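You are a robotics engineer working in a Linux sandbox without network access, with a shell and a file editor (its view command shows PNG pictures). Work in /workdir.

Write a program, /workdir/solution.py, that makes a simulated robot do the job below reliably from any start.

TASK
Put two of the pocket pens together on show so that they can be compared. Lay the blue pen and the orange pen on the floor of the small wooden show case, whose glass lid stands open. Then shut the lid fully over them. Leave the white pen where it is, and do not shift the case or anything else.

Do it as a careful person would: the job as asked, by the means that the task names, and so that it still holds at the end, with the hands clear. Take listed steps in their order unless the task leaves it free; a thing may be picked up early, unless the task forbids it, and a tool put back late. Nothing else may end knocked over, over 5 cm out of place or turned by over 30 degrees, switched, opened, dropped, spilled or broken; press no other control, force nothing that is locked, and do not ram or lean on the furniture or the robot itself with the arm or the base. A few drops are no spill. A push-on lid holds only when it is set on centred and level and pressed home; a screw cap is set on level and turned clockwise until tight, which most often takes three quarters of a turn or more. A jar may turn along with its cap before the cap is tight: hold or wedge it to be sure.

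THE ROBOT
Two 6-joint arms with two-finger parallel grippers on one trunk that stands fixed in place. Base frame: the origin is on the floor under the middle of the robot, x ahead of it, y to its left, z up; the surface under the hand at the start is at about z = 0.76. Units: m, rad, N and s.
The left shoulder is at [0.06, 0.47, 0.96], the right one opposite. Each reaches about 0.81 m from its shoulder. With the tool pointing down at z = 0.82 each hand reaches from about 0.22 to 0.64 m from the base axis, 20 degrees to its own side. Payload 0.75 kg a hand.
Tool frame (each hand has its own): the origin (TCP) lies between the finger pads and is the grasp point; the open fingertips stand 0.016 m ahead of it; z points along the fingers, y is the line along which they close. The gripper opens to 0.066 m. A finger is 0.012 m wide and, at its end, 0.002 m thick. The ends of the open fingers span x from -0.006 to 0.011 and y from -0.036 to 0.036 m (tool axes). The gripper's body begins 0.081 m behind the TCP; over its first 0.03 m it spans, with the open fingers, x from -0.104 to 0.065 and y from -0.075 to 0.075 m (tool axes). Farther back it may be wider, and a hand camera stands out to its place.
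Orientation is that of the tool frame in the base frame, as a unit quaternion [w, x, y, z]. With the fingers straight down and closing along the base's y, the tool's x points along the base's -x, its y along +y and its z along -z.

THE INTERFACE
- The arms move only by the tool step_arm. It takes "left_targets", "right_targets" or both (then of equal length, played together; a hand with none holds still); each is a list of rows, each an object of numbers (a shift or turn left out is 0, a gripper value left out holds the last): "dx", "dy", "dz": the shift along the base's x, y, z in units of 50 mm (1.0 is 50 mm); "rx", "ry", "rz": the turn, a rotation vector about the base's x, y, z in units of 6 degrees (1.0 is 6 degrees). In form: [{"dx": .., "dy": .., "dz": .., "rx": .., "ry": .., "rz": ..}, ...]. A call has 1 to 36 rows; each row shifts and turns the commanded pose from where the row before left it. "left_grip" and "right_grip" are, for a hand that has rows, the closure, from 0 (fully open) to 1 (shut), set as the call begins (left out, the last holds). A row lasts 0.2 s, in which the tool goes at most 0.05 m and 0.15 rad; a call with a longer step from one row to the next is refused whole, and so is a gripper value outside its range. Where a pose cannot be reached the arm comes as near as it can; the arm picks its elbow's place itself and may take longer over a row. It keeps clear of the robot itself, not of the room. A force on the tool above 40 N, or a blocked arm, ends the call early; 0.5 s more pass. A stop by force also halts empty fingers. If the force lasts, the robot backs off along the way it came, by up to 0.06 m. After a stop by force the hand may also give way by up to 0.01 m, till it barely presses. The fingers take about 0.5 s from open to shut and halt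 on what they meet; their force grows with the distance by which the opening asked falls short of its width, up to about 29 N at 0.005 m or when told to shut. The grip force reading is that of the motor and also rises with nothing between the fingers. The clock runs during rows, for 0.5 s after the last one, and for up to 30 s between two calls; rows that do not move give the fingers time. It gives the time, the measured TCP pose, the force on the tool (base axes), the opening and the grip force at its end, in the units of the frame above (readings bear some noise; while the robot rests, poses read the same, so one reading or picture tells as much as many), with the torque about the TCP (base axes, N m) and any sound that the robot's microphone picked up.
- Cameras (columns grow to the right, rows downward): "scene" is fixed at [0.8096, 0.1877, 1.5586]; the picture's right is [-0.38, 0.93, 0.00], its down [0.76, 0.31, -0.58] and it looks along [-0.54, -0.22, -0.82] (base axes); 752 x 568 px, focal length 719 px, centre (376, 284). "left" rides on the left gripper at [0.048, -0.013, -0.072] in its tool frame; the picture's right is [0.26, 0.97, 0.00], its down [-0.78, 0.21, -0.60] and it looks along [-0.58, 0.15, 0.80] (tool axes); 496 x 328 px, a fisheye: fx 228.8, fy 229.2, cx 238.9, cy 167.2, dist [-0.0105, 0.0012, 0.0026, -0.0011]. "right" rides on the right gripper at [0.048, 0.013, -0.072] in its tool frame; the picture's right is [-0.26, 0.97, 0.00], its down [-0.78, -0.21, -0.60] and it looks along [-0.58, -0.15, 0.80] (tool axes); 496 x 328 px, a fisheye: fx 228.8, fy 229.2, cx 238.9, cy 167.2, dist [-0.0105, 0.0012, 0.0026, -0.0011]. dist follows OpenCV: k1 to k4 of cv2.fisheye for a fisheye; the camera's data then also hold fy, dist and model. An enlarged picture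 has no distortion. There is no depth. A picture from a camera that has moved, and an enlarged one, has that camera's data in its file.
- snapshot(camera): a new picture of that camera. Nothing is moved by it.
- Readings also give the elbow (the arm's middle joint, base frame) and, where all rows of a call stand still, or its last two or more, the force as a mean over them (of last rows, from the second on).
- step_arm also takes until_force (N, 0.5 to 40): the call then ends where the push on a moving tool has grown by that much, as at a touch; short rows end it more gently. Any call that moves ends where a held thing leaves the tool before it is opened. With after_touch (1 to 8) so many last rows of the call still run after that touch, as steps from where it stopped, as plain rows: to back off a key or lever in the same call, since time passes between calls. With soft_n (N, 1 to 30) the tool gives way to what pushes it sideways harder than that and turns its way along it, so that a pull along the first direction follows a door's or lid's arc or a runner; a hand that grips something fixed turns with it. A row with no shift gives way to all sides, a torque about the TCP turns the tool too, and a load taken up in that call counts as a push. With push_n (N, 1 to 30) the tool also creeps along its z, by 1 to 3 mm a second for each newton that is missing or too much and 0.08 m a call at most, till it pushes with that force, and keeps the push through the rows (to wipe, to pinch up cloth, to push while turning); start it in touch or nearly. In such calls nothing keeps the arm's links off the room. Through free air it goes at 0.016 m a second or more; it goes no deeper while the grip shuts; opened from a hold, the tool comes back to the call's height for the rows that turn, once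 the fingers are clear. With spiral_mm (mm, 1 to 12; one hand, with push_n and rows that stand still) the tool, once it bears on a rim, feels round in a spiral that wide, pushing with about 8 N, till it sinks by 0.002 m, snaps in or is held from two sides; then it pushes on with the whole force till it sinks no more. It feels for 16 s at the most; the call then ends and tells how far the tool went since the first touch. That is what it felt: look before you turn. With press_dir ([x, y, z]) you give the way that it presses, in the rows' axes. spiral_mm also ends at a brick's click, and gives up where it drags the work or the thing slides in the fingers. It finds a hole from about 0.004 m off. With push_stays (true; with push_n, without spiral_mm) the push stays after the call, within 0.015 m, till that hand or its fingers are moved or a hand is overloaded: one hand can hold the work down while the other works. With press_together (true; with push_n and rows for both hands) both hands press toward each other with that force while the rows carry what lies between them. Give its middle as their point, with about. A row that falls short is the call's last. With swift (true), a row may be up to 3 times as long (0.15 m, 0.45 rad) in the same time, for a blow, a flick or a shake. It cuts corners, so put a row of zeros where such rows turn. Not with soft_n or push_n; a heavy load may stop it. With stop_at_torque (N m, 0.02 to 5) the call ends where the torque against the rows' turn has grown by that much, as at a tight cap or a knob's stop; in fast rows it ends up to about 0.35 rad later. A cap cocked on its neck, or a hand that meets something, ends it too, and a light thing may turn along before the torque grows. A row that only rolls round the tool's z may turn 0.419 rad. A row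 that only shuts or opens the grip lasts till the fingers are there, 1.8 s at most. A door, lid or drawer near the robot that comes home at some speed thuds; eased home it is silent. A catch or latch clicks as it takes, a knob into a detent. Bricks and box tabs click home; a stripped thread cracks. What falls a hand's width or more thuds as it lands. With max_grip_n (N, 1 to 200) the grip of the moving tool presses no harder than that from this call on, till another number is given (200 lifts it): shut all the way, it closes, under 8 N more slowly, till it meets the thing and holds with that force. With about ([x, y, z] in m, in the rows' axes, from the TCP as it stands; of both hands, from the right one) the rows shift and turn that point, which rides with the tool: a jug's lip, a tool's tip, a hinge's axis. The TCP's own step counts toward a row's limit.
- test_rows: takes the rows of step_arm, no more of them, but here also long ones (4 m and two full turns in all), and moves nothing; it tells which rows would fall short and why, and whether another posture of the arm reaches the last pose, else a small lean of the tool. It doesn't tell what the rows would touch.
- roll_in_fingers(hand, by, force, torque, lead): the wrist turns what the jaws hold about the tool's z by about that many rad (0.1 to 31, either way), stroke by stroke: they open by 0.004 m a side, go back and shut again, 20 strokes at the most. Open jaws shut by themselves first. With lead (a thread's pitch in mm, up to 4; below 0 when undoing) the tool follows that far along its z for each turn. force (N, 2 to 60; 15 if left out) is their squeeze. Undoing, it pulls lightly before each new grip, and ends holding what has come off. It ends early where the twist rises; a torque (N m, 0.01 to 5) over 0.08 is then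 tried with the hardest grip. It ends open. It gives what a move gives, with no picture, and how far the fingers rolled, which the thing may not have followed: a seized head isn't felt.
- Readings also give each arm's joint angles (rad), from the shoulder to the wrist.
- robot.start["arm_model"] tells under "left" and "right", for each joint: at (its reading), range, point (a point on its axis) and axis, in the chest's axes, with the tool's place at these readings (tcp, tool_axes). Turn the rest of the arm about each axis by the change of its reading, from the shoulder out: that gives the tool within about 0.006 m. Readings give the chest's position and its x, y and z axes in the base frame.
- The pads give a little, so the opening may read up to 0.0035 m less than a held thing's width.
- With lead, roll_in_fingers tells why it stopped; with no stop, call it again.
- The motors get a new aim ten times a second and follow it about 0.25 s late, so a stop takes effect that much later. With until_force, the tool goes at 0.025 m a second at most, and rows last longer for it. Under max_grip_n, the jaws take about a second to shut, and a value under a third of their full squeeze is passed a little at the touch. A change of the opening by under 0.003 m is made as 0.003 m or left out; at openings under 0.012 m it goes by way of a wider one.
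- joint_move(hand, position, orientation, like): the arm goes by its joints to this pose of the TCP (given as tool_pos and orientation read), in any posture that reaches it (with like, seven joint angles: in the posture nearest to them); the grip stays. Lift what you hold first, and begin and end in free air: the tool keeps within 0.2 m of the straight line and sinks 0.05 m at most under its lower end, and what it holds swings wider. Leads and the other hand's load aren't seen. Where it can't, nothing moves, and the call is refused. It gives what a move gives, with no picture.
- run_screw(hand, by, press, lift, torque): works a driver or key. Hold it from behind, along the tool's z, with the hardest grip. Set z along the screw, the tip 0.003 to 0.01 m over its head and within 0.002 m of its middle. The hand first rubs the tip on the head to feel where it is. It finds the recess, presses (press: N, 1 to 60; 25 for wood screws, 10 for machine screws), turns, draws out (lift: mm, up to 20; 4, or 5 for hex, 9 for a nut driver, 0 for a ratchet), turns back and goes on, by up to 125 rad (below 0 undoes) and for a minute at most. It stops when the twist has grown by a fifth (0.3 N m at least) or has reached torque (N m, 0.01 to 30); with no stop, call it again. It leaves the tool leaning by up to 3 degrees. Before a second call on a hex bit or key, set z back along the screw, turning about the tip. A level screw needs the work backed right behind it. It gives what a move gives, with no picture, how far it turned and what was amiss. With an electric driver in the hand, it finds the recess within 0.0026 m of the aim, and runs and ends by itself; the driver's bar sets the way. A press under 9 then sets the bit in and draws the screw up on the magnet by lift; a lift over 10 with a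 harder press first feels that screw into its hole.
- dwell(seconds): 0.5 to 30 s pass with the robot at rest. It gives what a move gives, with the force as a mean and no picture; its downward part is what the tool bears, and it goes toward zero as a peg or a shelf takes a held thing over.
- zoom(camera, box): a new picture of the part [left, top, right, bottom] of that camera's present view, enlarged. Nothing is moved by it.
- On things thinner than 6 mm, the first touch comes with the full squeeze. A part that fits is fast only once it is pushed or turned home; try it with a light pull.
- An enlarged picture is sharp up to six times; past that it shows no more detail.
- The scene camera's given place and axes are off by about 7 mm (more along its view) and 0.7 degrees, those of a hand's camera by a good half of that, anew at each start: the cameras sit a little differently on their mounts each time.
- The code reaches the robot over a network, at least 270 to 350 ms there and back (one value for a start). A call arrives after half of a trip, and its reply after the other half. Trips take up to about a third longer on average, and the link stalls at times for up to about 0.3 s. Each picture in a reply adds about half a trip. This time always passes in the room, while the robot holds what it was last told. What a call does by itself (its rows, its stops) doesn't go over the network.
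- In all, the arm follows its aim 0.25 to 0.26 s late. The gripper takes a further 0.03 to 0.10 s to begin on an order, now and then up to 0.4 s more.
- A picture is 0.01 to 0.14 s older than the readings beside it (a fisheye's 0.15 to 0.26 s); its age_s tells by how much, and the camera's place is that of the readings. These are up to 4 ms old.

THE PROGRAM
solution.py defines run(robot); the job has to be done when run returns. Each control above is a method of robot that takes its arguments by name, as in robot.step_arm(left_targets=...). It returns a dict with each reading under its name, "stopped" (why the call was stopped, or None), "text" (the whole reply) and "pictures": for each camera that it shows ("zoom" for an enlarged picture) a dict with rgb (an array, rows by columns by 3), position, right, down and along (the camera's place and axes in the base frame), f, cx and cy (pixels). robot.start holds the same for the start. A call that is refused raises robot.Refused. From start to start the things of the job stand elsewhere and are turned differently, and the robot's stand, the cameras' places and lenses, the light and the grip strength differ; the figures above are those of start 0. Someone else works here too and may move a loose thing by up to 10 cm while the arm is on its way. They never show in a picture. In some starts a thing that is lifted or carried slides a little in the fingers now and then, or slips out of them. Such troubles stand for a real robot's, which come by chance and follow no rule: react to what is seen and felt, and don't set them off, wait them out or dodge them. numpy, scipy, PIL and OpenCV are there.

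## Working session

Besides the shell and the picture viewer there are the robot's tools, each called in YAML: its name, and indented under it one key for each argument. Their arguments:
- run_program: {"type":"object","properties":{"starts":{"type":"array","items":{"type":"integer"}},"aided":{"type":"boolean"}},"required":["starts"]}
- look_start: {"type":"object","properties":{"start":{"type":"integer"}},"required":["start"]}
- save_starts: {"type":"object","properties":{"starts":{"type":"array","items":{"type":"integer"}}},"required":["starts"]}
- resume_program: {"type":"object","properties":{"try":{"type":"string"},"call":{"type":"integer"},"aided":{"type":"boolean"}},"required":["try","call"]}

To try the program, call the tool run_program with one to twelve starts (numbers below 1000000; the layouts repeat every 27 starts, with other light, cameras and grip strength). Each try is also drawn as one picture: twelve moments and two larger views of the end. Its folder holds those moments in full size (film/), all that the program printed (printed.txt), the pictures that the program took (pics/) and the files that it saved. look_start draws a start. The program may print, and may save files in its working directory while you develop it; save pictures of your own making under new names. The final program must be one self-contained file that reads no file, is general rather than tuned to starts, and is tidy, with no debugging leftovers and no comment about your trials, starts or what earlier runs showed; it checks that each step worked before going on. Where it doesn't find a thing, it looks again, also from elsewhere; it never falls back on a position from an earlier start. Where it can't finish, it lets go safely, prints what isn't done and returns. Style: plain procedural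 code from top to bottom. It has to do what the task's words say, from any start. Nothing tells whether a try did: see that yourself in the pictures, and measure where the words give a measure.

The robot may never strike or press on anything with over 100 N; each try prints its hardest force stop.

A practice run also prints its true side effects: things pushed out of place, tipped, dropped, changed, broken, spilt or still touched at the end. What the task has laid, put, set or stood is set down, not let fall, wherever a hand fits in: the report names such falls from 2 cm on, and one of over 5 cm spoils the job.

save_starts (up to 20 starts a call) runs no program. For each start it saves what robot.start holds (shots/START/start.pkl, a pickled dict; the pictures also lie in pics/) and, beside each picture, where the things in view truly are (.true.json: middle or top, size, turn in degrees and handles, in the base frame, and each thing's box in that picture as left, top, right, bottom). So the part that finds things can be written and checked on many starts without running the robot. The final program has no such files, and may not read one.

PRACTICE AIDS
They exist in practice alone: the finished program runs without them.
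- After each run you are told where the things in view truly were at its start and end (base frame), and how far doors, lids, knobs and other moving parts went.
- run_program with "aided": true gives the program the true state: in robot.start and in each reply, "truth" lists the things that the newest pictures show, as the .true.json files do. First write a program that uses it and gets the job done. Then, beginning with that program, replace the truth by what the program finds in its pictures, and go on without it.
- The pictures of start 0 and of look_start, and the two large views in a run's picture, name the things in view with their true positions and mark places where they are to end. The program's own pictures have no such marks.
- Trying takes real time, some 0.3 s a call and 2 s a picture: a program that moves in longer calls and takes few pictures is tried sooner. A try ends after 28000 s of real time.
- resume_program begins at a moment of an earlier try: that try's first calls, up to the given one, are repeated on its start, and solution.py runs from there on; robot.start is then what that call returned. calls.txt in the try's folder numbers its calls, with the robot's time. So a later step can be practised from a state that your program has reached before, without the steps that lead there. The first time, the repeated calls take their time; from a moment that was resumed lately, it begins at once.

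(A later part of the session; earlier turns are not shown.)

run_program:
  starts: [151,152,153,155,156,157,159,160,161,162]

```text
start 151: the program ran to its end; ended at 155 s after 89 calls; force stops 0; side effects: none; picture: runs/030_start151/film.png
truly, at the start (base frame, m): blue slider pen middle [0.333, 0.14, 0.765], turned -159.0 degrees; show case floor top [0.38, 0.026, 0.766], turned -90.0 degrees; orange slider pen middle [0.453, -0.192, 0.765], turned -90.0 degrees; show case lid middle [0.451, 0.026, 0.843], turned to 100.0 degrees (shut 0.0, open 100.0); show case middle [0.38, 0.026, 0.773], turned -90.0 degrees; orange pen thumb slider middle [0.453, -0.202, 0.772], slid to 0.0 (shut 0.0, open 0.008); blue pen thumb slider middle [0.323, 0.136, 0.772], slid to 0.0 (shut 0.0, open 0.008); white pen thumb slider middle [0.388, 0.266, 0.772], slid to 0.0 (shut 0.0, open 0.008); white slider pen middle [0.378, 0.266, 0.765], turned 0.0 degrees; steel carabiner middle [0.569, -0.229, 0.767], turned -82.0 degrees; capsule cap middle [0.57, -0.297, 0.802], turned -90.0 degrees; pill capsule middle [0.57, -0.297, 0.782], turned -90.0 degrees; felt tray middle [0.615, -0.282, 0.768], turned -90.0 degrees
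truly, at the end (base frame, m): blue slider pen middle [0.36, 0.028, 0.771], turned -90.0 degrees; show case floor top [0.377, 0.025, 0.766], turned -90.0 degrees; orange slider pen middle [0.407, 0.021, 0.771], turned -90.0 degrees; show case lid middle [0.377, 0.025, 0.79], turned to -0.0 degrees (shut 0.0, open 100.0); white pen thumb slider middle [0.388, 0.266, 0.772], slid to 0.0 (shut 0.0, open 0.008); white slider pen middle [0.378, 0.266, 0.765], turned 0.0 degrees; capsule cap middle [0.57, -0.297, 0.802], turned -90.0 degrees; pill capsule middle [0.57, -0.297, 0.782], turned -90.0 degrees; yellow fob light middle [0.567, -0.339, 0.768], turned -29.0 degrees; steel carabiner middle [0.569, -0.229, 0.767], turned -82.0 degrees; felt tray middle [0.615, -0.282, 0.768], turned -90.0 degrees; brass whistle middle [0.64, -0.35, 0.769], turned -6.0 degrees; test pad middle [0.612, -0.468, 0.764], turned -93.0 degrees; blue pen thumb slider middle [0.36, 0.018, 0.778], slid to 0.0 (shut 0.0, open 0.008); orange pen thumb slider middle [0.407, 0.011, 0.778], slid to 0.0 (shut 0.0, open 0.008); show case middle [0.377, 0.025, 0.773], turned -90.0 degrees
truly, parts that move: show case lid turns from 0 (shut) to 100 (open) degrees: 100 at the start, -0 to 100 on the way, -0 at the end; orange pen thumb slider slides from 0 (shut) to 8 (open) mm: 0 at the start, 0 to 0 on the way, 0 at the end; blue pen thumb slider slides from 0 (shut) to 8 (open) mm: 0 at the start, 0 to 0 on the way, 0 at the end; white pen thumb slider slides from 0 (shut) to 8 (open) mm: 0 at the start, 0 to 0 on the way, 0 at the end; carabiner gate turns from 0 (shut) to 32 (open) degrees: -0 at the start, -0 to -0 on the way, -0 at the end; turntable key slides from 0 (shut) to 2 (open) mm: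 -0 at the start, -0 to -0 on the way, -0 at the end
Both pens lie in the case and its lid is shut.

start 152: the program ran to its end; ended at 162 s after 92 calls; force stops 0; side effects: none; picture: runs/030_start152/film.png
truly, at the start (base frame, m): blue slider pen middle [0.326, 0.101, 0.765], turned 57.0 degrees; show case floor top [0.432, 0.05, 0.766], turned -90.0 degrees; orange slider pen middle [0.303, -0.14, 0.765], turned -101.0 degrees; show case lid middle [0.503, 0.05, 0.843], turned to 100.0 degrees (shut 0.0, open 100.0); orange pen thumb slider middle [0.301, -0.15, 0.772], slid to 0.0 (shut 0.0, open 0.008); show case middle [0.432, 0.05, 0.773], turned -90.0 degrees; blue pen thumb slider middle [0.332, 0.11, 0.772], slid to 0.0 (shut 0.0, open 0.008); white slider pen middle [0.43, 0.29, 0.765], turned 0.0 degrees; white pen thumb slider middle [0.44, 0.29, 0.772], slid to 0.0 (shut 0.0, open 0.008); steel carabiner middle [0.569, -0.329, 0.767], turned -82.0 degrees
truly, at the end (base frame, m): blue slider pen middle [0.411, 0.054, 0.771], turned 91.0 degrees; show case floor top [0.432, 0.05, 0.766], turned -90.0 degrees; orange slider pen middle [0.462, 0.041, 0.771], turned -92.0 degrees; show case lid middle [0.431, 0.05, 0.79], turned to -0.0 degrees (shut 0.0, open 100.0); white pen thumb slider middle [0.44, 0.29, 0.772], slid to 0.0 (shut 0.0, open 0.008); white slider pen middle [0.43, 0.29, 0.765], turned 0.0 degrees; capsule cap middle [0.57, -0.397, 0.802], turned -90.0 degrees; pill capsule middle [0.57, -0.397, 0.782], turned -90.0 degrees; steel carabiner middle [0.569, -0.329, 0.767], turned -82.0 degrees; yellow fob light middle [0.567, -0.439, 0.768], turned -29.0 degrees; blue pen thumb slider middle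 [0.411, 0.065, 0.778], slid to 0.0 (shut 0.0, open 0.008); felt tray middle [0.615, -0.382, 0.768], turned -90.0 degrees; pocket scale middle [0.622, 0.448, 0.769], turned -93.0 degrees; show case middle [0.432, 0.05, 0.773], turned -90.0 degrees; brass whistle middle [0.64, -0.45, 0.769], turned -6.0 degrees; orange pen thumb slider middle [0.462, 0.031, 0.778], slid to 0.0 (shut 0.0, open 0.008)
truly, parts that move: show case lid turns from 0 (shut) to 100 (open) degrees: 100 at the start, -0 to 100 on the way, -0 at the end; orange pen thumb slider slides from 0 (shut) to 8 (open) mm: 0 at the start, 0 to 0 on the way, 0 at the end; blue pen thumb slider slides from 0 (shut) to 8 (open) mm: 0 at the start, 0 to 0 on the way, 0 at the end; white pen thumb slider slides from 0 (shut) to 8 (open) mm: 0 at the start, 0 to 0 on the way, 0 at the end; scale power key slides from 0 (shut) to 2 (open) mm: -0 at the start, -0 to -0 on the way, -0 at the end; carabiner gate turns from 0 (shut) to 32 (open) degrees: -0 at the start, -0 to -0 on the way, -0 at the end
Both pens lie in the case and its lid is shut.

start 153: the program ran to its end; ended at 160 s after 97 calls; force stops 0; side effects: none; picture: runs/030_start153/film.png
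truly, at the start (base frame, m): blue slider pen middle [0.51, 0.139, 0.765], turned -24.0 degrees; show case floor top [0.43, -0.05, 0.766], turned -90.0 degrees; orange slider pen middle [0.409, -0.194, 0.765], turned 33.0 degrees; show case lid middle [0.501, -0.05, 0.843], turned to 100.0 degrees (shut 0.0, open 100.0); orange pen thumb slider middle [0.418, -0.189, 0.772], slid to 0.0 (shut 0.0, open 0.008); white slider pen middle [0.428, 0.19, 0.765], turned 0.0 degrees; white pen thumb slider middle [0.438, 0.19, 0.772], slid to 0.0 (shut 0.0, open 0.008); show case middle [0.43, -0.05, 0.773], turned -90.0 degrees; blue pen thumb slider middle [0.52, 0.135, 0.772], slid to 0.0 (shut 0.0, open 0.008)
truly, at the end (base frame, m): blue slider pen middle [0.419, -0.065, 0.771], turned -89.0 degrees; show case floor top [0.431, -0.053, 0.766], turned -89.0 degrees; orange slider pen middle [0.453, -0.054, 0.771], turned 90.0 degrees; show case lid middle [0.431, -0.053, 0.79], turned to -0.0 degrees (shut 0.0, open 100.0); white pen thumb slider middle [0.438, 0.19, 0.772], slid to 0.0 (shut 0.0, open 0.008); white slider pen middle [0.428, 0.19, 0.765], turned 0.0 degrees; capsule cap middle [0.62, -0.397, 0.802], turned -90.0 degrees; pill capsule middle [0.62, -0.397, 0.782], turned -90.0 degrees; carabiner gate middle [0.606, -0.33, 0.767], turned to -0.0 degrees (shut 0.0, open 32.0); steel carabiner middle [0.619, -0.329, 0.767], turned -82.0 degrees; yellow fob light middle [0.617, -0.439, 0.768], turned -29.0 degrees; blue pen thumb slider middle [0.42, -0.075, 0.778], slid to 0.0 (shut 0.0, open 0.008); show case middle [0.431, -0.053, 0.773], turned -89.0 degrees; felt tray middle [0.665, -0.382, 0.768], turned -90.0 degrees; orange pen thumb slider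 middle [0.453, -0.044, 0.778], slid to 0.0 (shut 0.0, open 0.008); brass whistle middle [0.69, -0.45, 0.769], turned -6.0 degrees
truly, parts that move: show case lid turns from 0 (shut) to 100 (open) degrees: 100 at the start, -0 to 100 on the way, -0 at the end; orange pen thumb slider slides from 0 (shut) to 8 (open) mm: 0 at the start, 0 to 0 on the way, 0 at the end; white pen thumb slider slides from 0 (shut) to 8 (open) mm: 0 at the start, 0 to 0 on the way, 0 at the end; blue pen thumb slider slides from 0 (shut) to 8 (open) mm: 0 at the start, 0 to 0 on the way, 0 at the end; carabiner gate turns from 0 (shut) to 32 (open) degrees: -0 at the start, -0 to -0 on the way, -0 at the end; tare key slides from 0 (shut) to 2 (open) mm: -0 at the start, -0 to -0 on the way, -0 at the end; scale power key slides from 0 (shut) to 2 (open) mm: -0 at the start, -0 to -0 on the way, -0 at the end; fob light button slides from 0 (shut) to 2 (open) mm: -0 at the start, -0 to -0 on the way, -0 at the end
Both pens lie in the case and its lid is shut.

start 155: the program ran to its end; ended at 251 s after 144 calls; force stops 0; side effects: none; picture: runs/030_start155/film.png
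truly, at the start (base frame, m): blue slider pen middle [0.336, 0.194, 0.765], turned 10.0 degrees; show case floor top [0.38, 0.056, 0.766], turned -90.0 degrees; orange slider pen middle [0.43, -0.186, 0.765], turned 110.0 degrees; show case lid middle [0.451, 0.056, 0.843], turned to 100.0 degrees (shut 0.0, open 100.0); orange pen thumb slider middle [0.426, -0.176, 0.772], slid to 0.0 (shut 0.0, open 0.008); blue pen thumb slider middle [0.346, 0.195, 0.772], slid to 0.0 (shut 0.0, open 0.008); show case middle [0.38, 0.056, 0.773], turned -90.0 degrees; white pen thumb slider middle [0.388, 0.296, 0.772], slid to 0.0 (shut 0.0, open 0.008); white slider pen middle [0.378, 0.296, 0.765], turned 0.0 degrees; tare key middle [0.576, 0.316, 0.777], slid to -0.0 (shut 0.0, open 0.002)
truly, at the end (base frame, m): blue slider pen middle [0.359, 0.063, 0.771], turned -90.0 degrees; show case floor top [0.376, 0.058, 0.766], turned -91.0 degrees; orange slider pen middle [0.405, 0.069, 0.771], turned 89.0 degrees; show case lid middle [0.375, 0.058, 0.79], turned to -0.0 degrees (shut 0.0, open 100.0); white pen thumb slider middle [0.388, 0.296, 0.772], slid to 0.0 (shut 0.0, open 0.008); white slider pen middle [0.378, 0.296, 0.765], turned 0.0 degrees; capsule cap middle [0.57, -0.497, 0.802], turned -90.0 degrees; tare key middle [0.576, 0.316, 0.777], slid to -0.0 (shut 0.0, open 0.002); steel carabiner middle [0.569, -0.429, 0.767], turned -82.0 degrees; pill capsule middle [0.57, -0.497, 0.782], turned -90.0 degrees; orange pen thumb slider middle [0.405, 0.08, 0.778], slid to 0.0 (shut 0.0, open 0.008); pocket scale middle [0.622, 0.348, 0.769], turned -93.0 degrees; yellow fob light middle [0.567, -0.539, 0.768], turned -29.0 degrees; blue pen thumb slider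 middle [0.359, 0.052, 0.778], slid to 0.0 (shut 0.0, open 0.008); show case middle [0.376, 0.058, 0.773], turned -91.0 degrees; felt tray middle [0.615, -0.482, 0.768], turned -90.0 degrees
truly, parts that move: show case lid turns from 0 (shut) to 100 (open) degrees: 100 at the start, -0 to 100 on the way, -0 at the end; orange pen thumb slider slides from 0 (shut) to 8 (open) mm: 0 at the start, 0 to 0 on the way, 0 at the end; blue pen thumb slider slides from 0 (shut) to 8 (open) mm: 0 at the start, 0 to 0 on the way, 0 at the end; white pen thumb slider slides from 0 (shut) to 8 (open) mm: 0 at the start, 0 to 0 on the way, 0 at the end; tare key slides from 0 (shut) to 2 (open) mm: -0 at the start, -0 to -0 on the way, -0 at the end
Trying again: the orange pen is not where it was
Trying again: the fingers missed the orange pen
Trying again: the orange pen is not where it was
Both pens lie in the case and its lid is shut.

start 156: the program ran to its end; ended at 160 s after 91 calls; force stops 0; side effects: none; picture: runs/030_start156/film.png
truly, at the start (base frame, m): blue slider pen middle [0.424, 0.203, 0.765], turned 157.0 degrees; show case floor top [0.43, 0.017, 0.766], turned -90.0 degrees; orange slider pen middle [0.509, -0.197, 0.765], turned 127.0 degrees; show case lid middle [0.501, 0.017, 0.843], turned to 100.0 degrees (shut 0.0, open 100.0); blue pen thumb slider middle [0.414, 0.207, 0.772], slid to 0.0 (shut 0.0, open 0.008); white pen thumb slider middle [0.438, 0.257, 0.772], slid to 0.0 (shut 0.0, open 0.008); white slider pen middle [0.428, 0.257, 0.765], turned 0.0 degrees; show case middle [0.43, 0.017, 0.773], turned -90.0 degrees; orange pen thumb slider middle [0.503, -0.188, 0.772], slid to 0.0 (shut 0.0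, open 0.008); carabiner gate middle [0.606, -0.28, 0.767], turned to -0.0 degrees (shut 0.0, open 32.0); steel carabiner middle [0.619, -0.279, 0.767], turned -82.0 degrees; capsule cap middle [0.62, -0.347, 0.802], turned -90.0 degrees
truly, at the end (base frame, m): blue slider pen middle [0.411, 0.024, 0.771], turned 90.0 degrees; show case floor top [0.43, 0.017, 0.766], turned -90.0 degrees; orange slider pen middle [0.458, 0.015, 0.771], turned 91.0 degrees; show case lid middle [0.429, 0.017, 0.79], turned to -0.0 degrees (shut 0.0, open 100.0); white pen thumb slider middle [0.438, 0.257, 0.772], slid to 0.0 (shut 0.0, open 0.008); white slider pen middle [0.428, 0.257, 0.765], turned 0.0 degrees; capsule cap middle [0.62, -0.347, 0.802], turned -90.0 degrees; pill capsule middle [0.62, -0.347, 0.782], turned -90.0 degrees; carabiner gate middle [0.606, -0.28, 0.767], turned to -0.0 degrees (shut 0.0, open 32.0); yellow fob light middle [0.617, -0.389, 0.768], turned -29.0 degrees; steel carabiner middle [0.619, -0.279, 0.767], turned -82.0 degrees; blue pen thumb slider middle [0.411, 0.034, 0.778], slid to 0.0 (shut 0.0, open 0.008); felt tray middle [0.665, -0.332, 0.768], turned -90.0 degrees; orange pen thumb slider middle [0.457, 0.025, 0.778], slid to 0.0 (shut 0.0, open 0.008); show case middle [0.43, 0.017, 0.773], turned -90.0 degrees; brass whistle middle [0.69, -0.4, 0.769], turned -6.0 degrees
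truly, parts that move: show case lid turns from 0 (shut) to 100 (open) degrees: 100 at the start, -0 to 100 on the way, -0 at the end; blue pen thumb slider slides from 0 (shut) to 8 (open) mm: 0 at the start, 0 to 0 on the way, 0 at the end; white pen thumb slider slides from 0 (shut) to 8 (open) mm: 0 at the start, 0 to 0 on the way, 0 at the end; orange pen thumb slider slides from 0 (shut) to 8 (open) mm: 0 at the start, 0 to 0 on the way, 0 at the end; carabiner gate turns from 0 (shut) to 32 (open) degrees: -0 at the start, -0 to -0 on the way, -0 at the end; scale power key slides from 0 (shut) to 2 (open) mm: -0 at the start, -0 to -0 on the way, -0 at the end; tare key slides from 0 (shut) to 2 (open) mm: -0 at the start, -0 to -0 on the way, -0 at the end
Both pens lie in the case and its lid is shut.

start 157: the program ran to its end; ended at 170 s after 93 calls; force stops 0; side effects: none; picture: runs/030_start157/film.png
truly, at the start (base frame, m): blue slider pen middle [0.455, 0.195, 0.765], turned 68.0 degrees; show case floor top [0.48, 0.032, 0.766], turned -90.0 degrees; orange slider pen middle [0.407, -0.199, 0.765], turned 148.0 degrees; show case lid middle [0.551, 0.032, 0.843], turned to 100.0 degrees (shut 0.0, open 100.0); orange pen thumb slider middle [0.398, -0.194, 0.772], slid to 0.0 (shut 0.0, open 0.008); blue pen thumb slider middle [0.459, 0.205, 0.772], slid to 0.0 (shut 0.0, open 0.008); white pen thumb slider middle [0.488, 0.272, 0.772], slid to 0.0 (shut 0.0, open 0.008); white slider pen middle [0.478, 0.272, 0.765], turned 0.0 degrees; show case middle [0.48, 0.032, 0.773], turned -90.0 degrees; scale power key middle [0.68, 0.284, 0.777], slid to -0.0 (shut 0.0, open 0.002)
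truly, at the end (base frame, m): blue slider pen middle [0.462, 0.038, 0.771], turned 92.0 degrees; show case floor top [0.479, 0.032, 0.766], turned -90.0 degrees; orange slider pen middle [0.506, 0.027, 0.771], turned 90.0 degrees; show case lid middle [0.478, 0.032, 0.79], turned to -0.0 degrees (shut 0.0, open 100.0); white slider pen middle [0.478, 0.272, 0.765], turned 0.0 degrees; white pen thumb slider middle [0.488, 0.272, 0.772], slid to 0.0 (shut 0.0, open 0.008); blue pen thumb slider middle [0.462, 0.049, 0.778], slid to 0.0 (shut 0.0, open 0.008); scale power key middle [0.68, 0.284, 0.777], slid to -0.0 (shut 0.0, open 0.002); show case middle [0.479, 0.032, 0.773], turned -90.0 degrees; orange pen thumb slider middle [0.506, 0.037, 0.778], slid to 0.0 (shut 0.0, open 0.008); tare key middle [0.676, 0.216, 0.777], slid to -0.0 (shut 0.0, open 0.002)
truly, parts that move: show case lid turns from 0 (shut) to 100 (open) degrees: 100 at the start, -0 to 100 on the way, -0 at the end; orange pen thumb slider slides from 0 (shut) to 8 (open) mm: 0 at the start, 0 to 0 on the way, 0 at the end; blue pen thumb slider slides from 0 (shut) to 8 (open) mm: 0 at the start, 0 to 0 on the way, 0 at the end; white pen thumb slider slides from 0 (shut) to 8 (open) mm: 0 at the start, 0 to 0 on the way, 0 at the end; scale power key slides from 0 (shut) to 2 (open) mm: -0 at the start, -0 to -0 on the way, -0 at the end; tare key slides from 0 (shut) to 2 (open) mm: -0 at the start, -0 to -0 on the way, -0 at the end; caliper slider slides from 0 (shut) to 150 (open) mm: -0 at the start, -0 to -0 on the way, -0 at the end; lifting lever turns from 0 (shut) to 38 (open) degrees: -0 at the start, -0 to -0 on the way, -0 at the end
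Both pens lie in the case and its lid is shut.

start 159: the program ran to its end; ended at 183 s after 98 calls; force stops 0; side effects: none; picture: runs/030_start159/film.png
truly, at the start (base frame, m): blue slider pen middle [0.452, 0.137, 0.765], turned 91.0 degrees; show case floor top [0.33, 0.032, 0.766], turned -90.0 degrees; orange slider pen middle [0.372, -0.103, 0.765], turned 27.0 degrees; show case lid middle [0.401, 0.032, 0.843], turned to 100.0 degrees (shut 0.0, open 100.0); orange pen thumb slider middle [0.381, -0.098, 0.772], slid to 0.0 (shut 0.0, open 0.008); show case middle [0.33, 0.032, 0.773], turned -90.0 degrees; white pen thumb slider middle [0.338, 0.272, 0.772], slid to 0.0 (shut 0.0, open 0.008); white slider pen middle [0.328, 0.272, 0.765], turned 0.0 degrees; blue pen thumb slider middle [0.452, 0.147, 0.772], slid to 0.0 (shut 0.0, open 0.008); tare key middle [0.526, 0.266, 0.777], slid to -0.0 (shut 0.0, open 0.002); striped linen tea towel middle [0.691, -0.1, 0.761], its own corners [[0.481, 0.205, 0.761], [0.484, -0.395, 0.761], [0.907, -0.398, 0.761], [0.903, 0.201, 0.762]], 100% lying open
truly, at the end (base frame, m): blue slider pen middle [0.312, 0.033, 0.771], turned 90.0 degrees; show case floor top [0.33, 0.032, 0.766], turned -90.0 degrees; orange slider pen middle [0.359, 0.04, 0.771], turned 89.0 degrees; show case lid middle [0.329, 0.032, 0.79], turned to -0.0 degrees (shut 0.0, open 100.0); white pen thumb slider middle [0.338, 0.272, 0.772], slid to 0.0 (shut 0.0, open 0.008); white slider pen middle [0.328, 0.272, 0.765], turned 0.0 degrees; scale power key middle [0.53, 0.334, 0.777], slid to -0.0 (shut 0.0, open 0.002); tare key middle [0.526, 0.266, 0.777], slid to -0.0 (shut 0.0, open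 0.002); capsule cap middle [0.52, -0.547, 0.802], turned -90.0 degrees; steel carabiner middle [0.519, -0.479, 0.767], turned -82.0 degrees; pill capsule middle [0.52, -0.547, 0.782], turned -90.0 degrees; pocket scale middle [0.572, 0.298, 0.769], turned -93.0 degrees; felt tray middle [0.565, -0.532, 0.768], turned -90.0 degrees; orange pen thumb slider middle [0.359, 0.05, 0.778], slid to 0.0 (shut 0.0, open 0.008); blue pen thumb slider middle [0.312, 0.044, 0.778], slid to 0.0 (shut 0.0, open 0.008); show case middle [0.33, 0.032, 0.773], turned -90.0 degrees
truly, parts that move: show case lid turns from 0 (shut) to 100 (open) degrees: 100 at the start, -0 to 100 on the way, -0 at the end; orange pen thumb slider slides from 0 (shut) to 8 (open) mm: 0 at the start, 0 to 0 on the way, 0 at the end; white pen thumb slider slides from 0 (shut) to 8 (open) mm: 0 at the start, 0 to 0 on the way, 0 at the end; blue pen thumb slider slides from 0 (shut) to 8 (open) mm: 0 at the start, 0 to 0 on the way, 0 at the end; tare key slides from 0 (shut) to 2 (open) mm: -0 at the start, -0 to -0 on the way, -0 at the end; carabiner gate turns from 0 (shut) to 32 (open) degrees: -0 at the start, -0 to -0 on the way, -0 at the end; scale power key slides from 0 (shut) to 2 (open) mm: -0 at the start, -0 to -0 on the way, -0 at the end; caliper slider slides from 0 (shut) to 150 (open) mm: -0 at the start, -0 to -0 on the way, -0 at the end
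Both pens lie in the case and its lid is shut.

start 160: the program ran to its end; ended at 185 s after 97 calls; force stops 0; side effects: none; picture: runs/030_start160/film.png
truly, at the start (base frame, m): blue slider pen middle [0.32, 0.174, 0.765], turned 101.0 degrees; show case floor top [0.38, 0.025, 0.766], turned -90.0 degrees; orange slider pen middle [0.451, -0.215, 0.765], turned 58.0 degrees; show case lid middle [0.451, 0.025, 0.843], turned to 100.0 degrees (shut 0.0, open 100.0); blue pen thumb slider middle [0.318, 0.184, 0.772], slid to 0.0 (shut 0.0, open 0.008); white pen thumb slider middle [0.388, 0.265, 0.772], slid to 0.0 (shut 0.0, open 0.008); white slider pen middle [0.378, 0.265, 0.765], turned 0.0 degrees; show case middle [0.38, 0.025, 0.773], turned -90.0 degrees; orange pen thumb slider middle [0.456, -0.206, 0.772], slid to 0.0 (shut 0.0, open 0.008); carabiner gate middle [0.556, -0.23, 0.767], turned to -0.0 degrees (shut 0.0, open 32.0); steel carabiner middle [0.569, -0.229, 0.767], turned -82.0 degrees; capsule cap middle [0.57, -0.297, 0.802], turned -90.0 degrees; pill capsule middle [0.57, -0.297, 0.782], turned -90.0 degrees; felt tray middle [0.615, -0.282, 0.768], turned -90.0 degrees; yellow fob light middle [0.567, -0.339, 0.768], turned -29.0 degrees; fob light button middle [0.576, -0.344, 0.773], slid to -0.0 (shut 0.0, open 0.002)
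truly, at the end (base frame, m): blue slider pen middle [0.361, 0.028, 0.771], turned 91.0 degrees; show case floor top [0.38, 0.025, 0.766], turned -90.0 degrees; orange slider pen middle [0.402, 0.024, 0.771], turned 90.0 degrees; show case lid middle [0.379, 0.025, 0.79], turned to -0.0 degrees (shut 0.0, open 100.0); white pen thumb slider middle [0.388, 0.265, 0.772], slid to 0.0 (shut 0.0, open 0.008); white slider pen middle [0.378, 0.265, 0.765], turned 0.0 degrees; capsule cap middle [0.57, -0.297, 0.802], turned -90.0 degrees; pill capsule middle [0.57, -0.297, 0.782], turned -90.0 degrees; fob light button middle [0.576, -0.344, 0.773], slid to -0.0 (shut 0.0, open 0.002); yellow fob light middle [0.567, -0.339, 0.768], turned -29.0 degrees; carabiner gate middle [0.556, -0.23, 0.767], turned to -0.0 degrees (shut 0.0, open 32.0); steel carabiner middle [0.569, -0.229, 0.767], turned -82.0 degrees; test pad middle [0.612, -0.468, 0.764], turned -93.0 degrees; blue pen thumb slider middle [0.361, 0.039, 0.778], slid to 0.0 (shut 0.0, open 0.008); felt tray middle [0.615, -0.282, 0.768], turned -90.0 degrees; brass whistle middle [0.64, -0.35, 0.769], turned -6.0 degrees
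truly, parts that move: show case lid turns from 0 (shut) to 100 (open) degrees: 100 at the start, -0 to 100 on the way, -0 at the end; blue pen thumb slider slides from 0 (shut) to 8 (open) mm: 0 at the start, 0 to 0 on the way, 0 at the end; white pen thumb slider slides from 0 (shut) to 8 (open) mm: 0 at the start, 0 to 0 on the way, 0 at the end; orange pen thumb slider slides from 0 (shut) to 8 (open) mm: 0 at the start, 0 to 0 on the way, 0 at the end; carabiner gate turns from 0 (shut) to 32 (open) degrees: -0 at the start, -0 to -0 on the way, -0 at the end; fob light button slides from 0 (shut) to 2 (open) mm: -0 at the start, -0 to -0 on the way, -0 at the end; turntable key slides from 0 (shut) to 2 (open) mm: -0 at the start, -0 to -0 on the way, -0 at the end
Both pens lie in the case and its lid is shut.

start 161: the program ran to its end; ended at 162 s after 91 calls; force stops 0; side effects: none; picture: runs/030_start161/film.png
truly, at the start (base frame, m): blue slider pen middle [0.418, 0.199, 0.765], turned 1.0 degrees; show case floor top [0.43, 0.035, 0.766], turned -90.0 degrees; orange slider pen middle [0.501, -0.192, 0.765], turned 30.0 degrees; show case lid middle [0.501, 0.035, 0.843], turned to 100.0 degrees (shut 0.0, open 100.0); blue pen thumb slider middle [0.428, 0.199, 0.772], slid to 0.0 (shut 0.0, open 0.008); orange pen thumb slider middle [0.51, -0.187, 0.772], slid to 0.0 (shut 0.0, open 0.008); show case middle [0.43, 0.035, 0.773], turned -90.0 degrees; white pen thumb slider middle [0.438, 0.275, 0.772], slid to 0.0 (shut 0.0, open 0.008); white slider pen middle [0.428, 0.275, 0.765], turned 0.0 degrees; capsule cap middle [0.62, -0.247, 0.802], turned -90.0 degrees; carabiner gate middle [0.606, -0.18, 0.767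], turned to -0.0 degrees (shut 0.0, open 32.0); steel carabiner middle [0.619, -0.179, 0.767], turned -82.0 degrees; pill capsule middle [0.62, -0.247, 0.782], turned -90.0 degrees; yellow fob light middle [0.617, -0.289, 0.768], turned -29.0 degrees; fob light button middle [0.626, -0.294, 0.773], slid to -0.0 (shut 0.0, open 0.002); felt tray middle [0.665, -0.232, 0.768], turned -90.0 degrees
truly, at the end (base frame, m): blue slider pen middle [0.413, 0.04, 0.771], turned -90.0 degrees; show case floor top [0.43, 0.034, 0.766], turned -90.0 degrees; orange slider pen middle [0.456, 0.032, 0.771], turned 90.0 degrees; show case lid middle [0.429, 0.034, 0.79], turned to -0.0 degrees (shut 0.0, open 100.0); white pen thumb slider middle [0.438, 0.275, 0.772], slid to 0.0 (shut 0.0, open 0.008); white slider pen middle [0.428, 0.275, 0.765], turned 0.0 degrees; capsule cap middle [0.62, -0.247, 0.802], turned -90.0 degrees; fob light button middle [0.626, -0.294, 0.773], slid to -0.0 (shut 0.0, open 0.002); yellow fob light middle [0.617, -0.289, 0.768], turned -29.0 degrees; pill capsule middle [0.62, -0.247, 0.782], turned -90.0 degrees; carabiner gate middle [0.606, -0.18, 0.767], turned to -0.0 degrees (shut 0.0, open 32.0); orange pen thumb slider middle [0.451, 0.043, 0.775], slid to 0.0 (shut 0.0, open 0.008); blue pen thumb slider middle [0.419, 0.03, 0.775], slid to 0.0 (shut 0.0, open 0.008); test pad middle [0.662, -0.418, 0.764], turned -93.0 degrees; show case middle [0.43, 0.034, 0.773], turned -90.0 degrees; steel carabiner middle [0.619, -0.179, 0.767], turned -82.0 degrees
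truly, parts that move: show case lid turns from 0 (shut) to 100 (open) degrees: 100 at the start, -0 to 100 on the way, -0 at the end; blue pen thumb slider slides from 0 (shut) to 8 (open) mm: 0 at the start, 0 to 0 on the way, 0 at the end; orange pen thumb slider slides from 0 (shut) to 8 (open) mm: 0 at the start, 0 to 0 on the way, 0 at the end; white pen thumb slider slides from 0 (shut) to 8 (open) mm: 0 at the start, 0 to 0 on the way, 0 at the end; carabiner gate turns from 0 (shut) to 32 (open) degrees: -0 at the start, -0 to -0 on the way, -0 at the end; fob light button slides from 0 (shut) to 2 (open) mm: -0 at the start, -0 to -0 on the way, -0 at the end
Both pens lie in the case and its lid is shut.

start 162: the program ran to its end; ended at 167 s after 95 calls; force stops 0; side effects: none; picture: runs/030_start162/film.png
truly, at the start (base frame, m): blue slider pen middle [0.48, 0.213, 0.765], turned 6.0 degrees; show case floor top [0.43, -0.06, 0.766], turned -90.0 degrees; orange slider pen middle [0.464, -0.201, 0.765], turned 125.0 degrees; show case lid middle [0.501, -0.06, 0.843], turned to 100.0 degrees (shut 0.0, open 100.0); white pen thumb slider middle [0.438, 0.18, 0.772], slid to 0.0 (shut 0.0, open 0.008); white slider pen middle [0.428, 0.18, 0.765], turned 0.0 degrees; blue pen thumb slider middle [0.49, 0.214, 0.772], slid to 0.0 (shut 0.0, open 0.008); orange pen thumb slider middle [0.458, -0.192, 0.772], slid to 0.0 (shut 0.0, open 0.008); show case middle [0.43, -0.06, 0.773], turned -90.0 degrees; steel carabiner middle [0.619, -0.379, 0.767], turned -82.0 degrees; capsule cap middle [0.62, -0.447, 0.802], turned -90.0 degrees; tare key middle [0.626, 0.366, 0.777], slid to -0.0 (shut 0.0, open 0.002); pill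 capsule middle [0.62, -0.447, 0.782], turned -90.0 degrees
truly, at the end (base frame, m): blue slider pen middle [0.411, -0.06, 0.771], turned -90.0 degrees; show case floor top [0.43, -0.06, 0.766], turned -90.0 degrees; orange slider pen middle [0.448, -0.052, 0.771], turned 89.0 degrees; show case lid middle [0.429, -0.06, 0.79], turned to -0.0 degrees (shut 0.0, open 100.0); white pen thumb slider middle [0.438, 0.18, 0.772], slid to 0.0 (shut 0.0, open 0.008); white slider pen middle [0.428, 0.18, 0.765], turned 0.0 degrees; capsule cap middle [0.62, -0.447, 0.802], turned -90.0 degrees; pill capsule middle [0.62, -0.447, 0.782], turned -90.0 degrees; steel carabiner middle [0.619, -0.379, 0.767], turned -82.0 degrees; blue pen thumb slider middle [0.411, -0.071, 0.778], slid to 0.0 (shut 0.0, open 0.008); yellow fob light middle [0.617, -0.489, 0.768], turned -29.0 degrees; show case middle [0.43, -0.06, 0.773], turned -90.0 degrees; felt tray middle [0.665, -0.432, 0.768], turned -90.0 degrees; orange pen thumb slider middle [0.448, -0.042, 0.778], slid to 0.0 (shut 0.0, open 0.008); pocket scale middle [0.672, 0.398, 0.769], turned -93.0 degrees
truly, parts that move: show case lid turns from 0 (shut) to 100 (open) degrees: 100 at the start, -0 to 100 on the way, -0 at the end; white pen thumb slider slides from 0 (shut) to 8 (open) mm: 0 at the start, 0 to 0 on the way, 0 at the end; blue pen thumb slider slides from 0 (shut) to 8 (open) mm: 0 at the start, 0 to 0 on the way, 0 at the end; orange pen thumb slider slides from 0 (shut) to 8 (open) mm: 0 at the start, 0 to 0 on the way, 0 at the end; tare key slides from 0 (shut) to 2 (open) mm: -0 at the start, -0 to -0 on the way, -0 at the end; lifting lever turns from 0 (shut) to 38 (open) degrees: -0 at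 the start, -0 to -0 on the way, -0 at the end; turntable platter turns from 0 (shut) to 360 (open) degrees: -0 at the start, -0 to -0 on the way, -0 at the end
Both pens lie in the case and its lid is shut.
```

View /workdir/runs/030_start155/film.png

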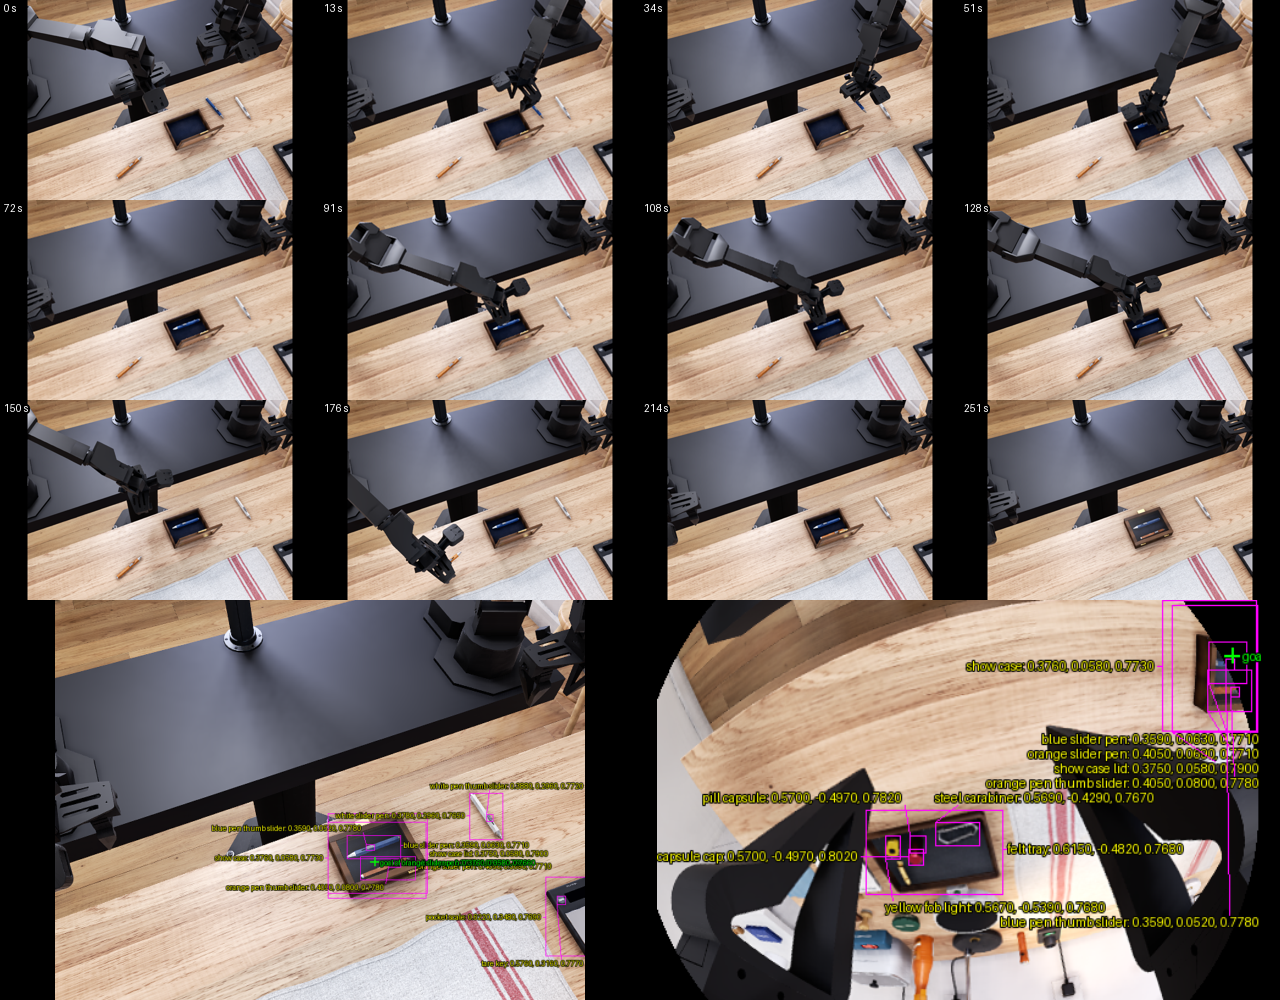

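View /workdir/runs/029_start148/film.png

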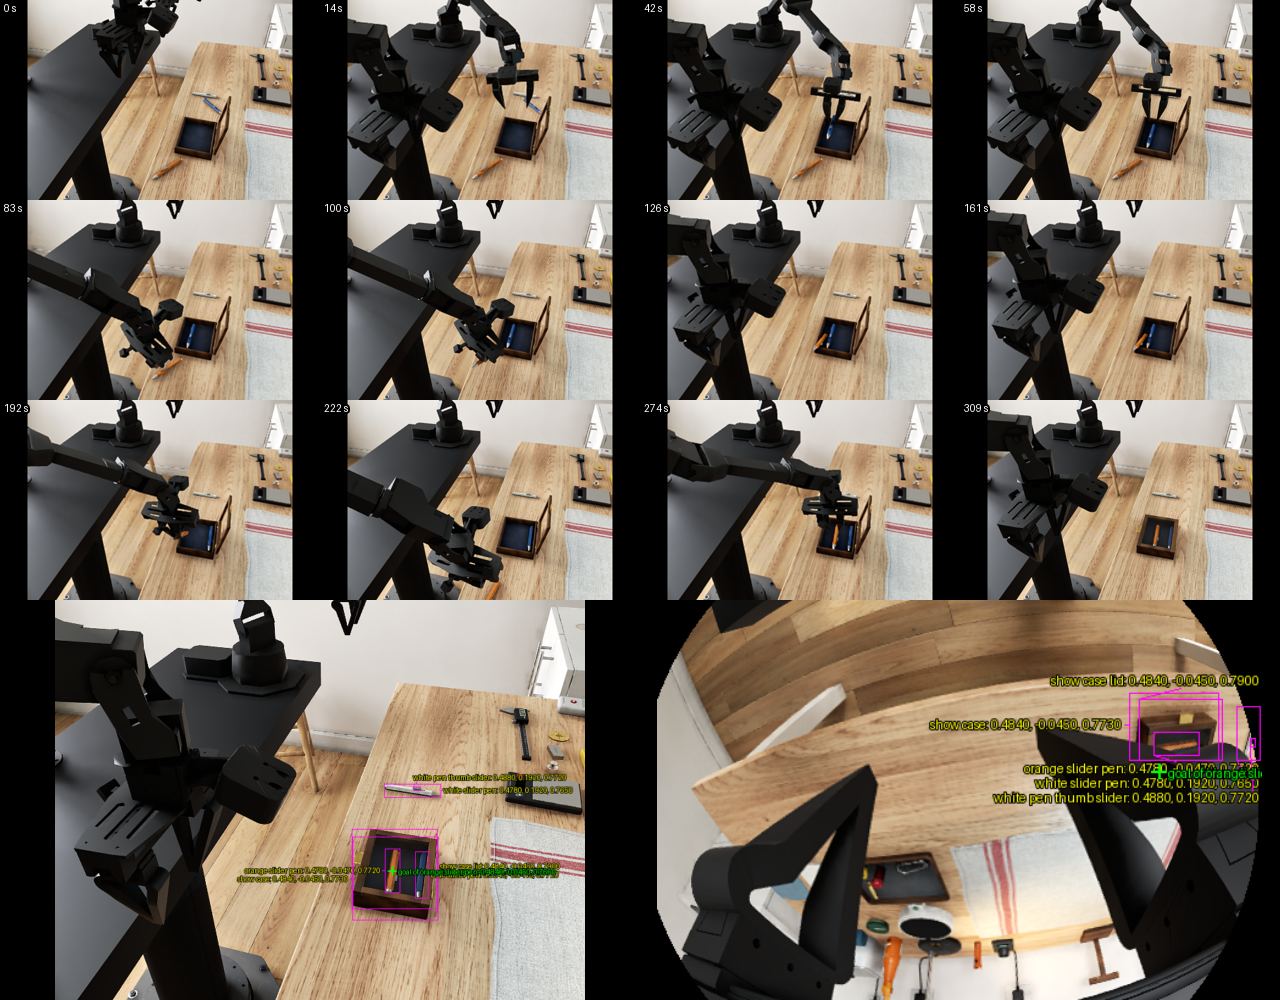

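```bash
cd /workdir && cat runs/030_start155/printed.txt; echo; cut -c1-200 runs/030_start155/calls.txt | sed -n 1,150p; ls runs/030_start155/pics | grep png | tr '\n' ' '
```

```text
Trying again: the orange pen is not where it was
Trying again: the fingers missed the orange pen
Trying again: the orange pen is not where it was
Both pens lie in the case and its lid is shut.

1 0.2 s snapshot
2 7.6 s step_arm
3 7.9 s snapshot
4 12.7 s step_arm
5 13.0 s snapshot
6 18.3 s step_arm
7 18.6 s snapshot
8 21.0 s step_arm
9 22.9 s step_arm
10 24.1 s step_arm
11 24.4 s snapshot
12 26.3 s step_arm
13 27.7 s step_arm
14 28.9 s step_arm
15 29.9 s step_arm
16 31.3 s step_arm
17 31.6 s snapshot
18 33.8 s step_arm
19 34.1 s snapshot
20 35.3 s snapshot
21 42.3 s step_arm
22 43.5 s step_arm
23 44.6 s step_arm
24 44.9 s snapshot
25 46.1 s snapshot
26 47.8 s step_arm
27 49.4 s step_arm
28 50.8 s step_arm
29 52.0 s step_arm
30 53.2 s step_arm
31 54.4 s step_arm
32 55.4 s step_arm
33 56.6 s step_arm
34 58.6 s step_arm
35 58.9 s snapshot
36 61.4 s step_arm
37 64.0 s step_arm
38 64.4 s snapshot
39 71.8 s step_arm
40 72.1 s snapshot
41 77.7 s step_arm
42 78.0 s snapshot
43 81.7 s step_arm
44 82.0 s snapshot
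45 84.9 s step_arm
46 86.7 s step_arm
47 87.9 s step_arm
48 88.2 s snapshot
49 90.6 s step_arm
50 90.9 s snapshot
51 93.9 s snapshot
52 96.5 s step_arm
53 97.9 s step_arm
54 98.2 s snapshot
55 101.7 s step_arm
56 102.0 s snapshot
57 104.7 s step_arm
58 106.6 s step_arm
59 107.8 s step_arm
60 108.1 s snapshot
61 110.0 s step_arm
62 111.4 s step_arm
63 112.6 s step_arm
64 113.8 s step_arm
65 115.0 s step_arm
66 116.0 s step_arm
67 117.4 s step_arm
68 118.6 s step_arm
69 119.8 s step_arm
70 120.8 s step_arm
71 122.2 s step_arm
72 124.2 s step_arm
73 124.5 s snapshot
74 127.5 s snapshot
75 130.0 s step_arm
76 131.4 s step_arm
77 131.7 s snapshot
78 137.1 s step_arm
79 138.3 s step_arm
80 138.6 s snapshot
81 143.3 s step_arm
82 143.6 s snapshot
83 146.0 s step_arm
84 146.3 s snapshot
85 149.5 s snapshot
86 152.5 s step_arm
87 152.8 s snapshot
88 157.9 s step_arm
89 158.2 s snapshot
90 160.9 s step_arm
91 162.7 s step_arm
92 163.0 s snapshot
93 164.5 s step_arm
94 164.8 s snapshot
95 166.6 s step_arm
96 168.0 s step_arm
97 169.2 s step_arm
98 170.4 s step_arm
99 171.4 s step_arm
100 172.8 s step_arm
101 173.1 s snapshot
102 175.3 s step_arm
103 175.6 s snapshot
104 176.9 s snapshot
105 182.6 s step_arm
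106 183.8 s step_arm
107 184.1 s snapshot
108 185.3 s snapshot
109 187.1 s step_arm
110 188.7 s step_arm
111 190.1 s step_arm
112 191.2 s step_arm
113 192.4 s step_arm
114 193.7 s step_arm
115 194.9 s step_arm
116 196.1 s step_arm
117 197.4 s step_arm
118 198.6 s step_arm
119 199.8 s step_arm
120 201.1 s step_arm
121 203.2 s step_arm
122 203.5 s snapshot
123 205.9 s step_arm
124 207.3 s step_arm
125 207.6 s snapshot
126 213.5 s step_arm
127 213.8 s snapshot
128 218.4 s step_arm
129 218.7 s snapshot
130 222.3 s step_arm
131 223.5 s step_arm
132 224.7 s step_arm
133 225.0 s snapshot
134 229.4 s step_arm
135 230.8 s step_arm
136 232.8 s step_arm
137 235.1 s step_arm
138 237.7 s step_arm
139 239.5 s step_arm
140 241.4 s step_arm
141 244.4 s step_arm
142 246.2 s step_arm
143 246.5 s snapshot
144 251.0 s step_arm
000_left.png 000_right.png 000_scene.png 001_scene.png 004_scene.png 006_left.png 010_left.png 015_left.png 022_left.png 024_scene.png 025_left.png 030_scene.png 031_left.png 043_scene.png 047_left.png 050_scene.png 053_right.png 055_right.png 060_right.png 063_scene.png 064_scene.png 067_right.png 070_right.png 075_right.png 090_scene.png 091_scene.png 094_right.png 098_right.png 100_right.png 103_scene.png 104_scene.png 106_right.png 109_right.png 112_right.png 114_right.png 122_right.png 124_scene.png 125_right.png 128_scene.png 129_right.png 144_scene.png 147_right.png 149_scene.png 151_left.png 155_scene.png 166_left.png 
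```

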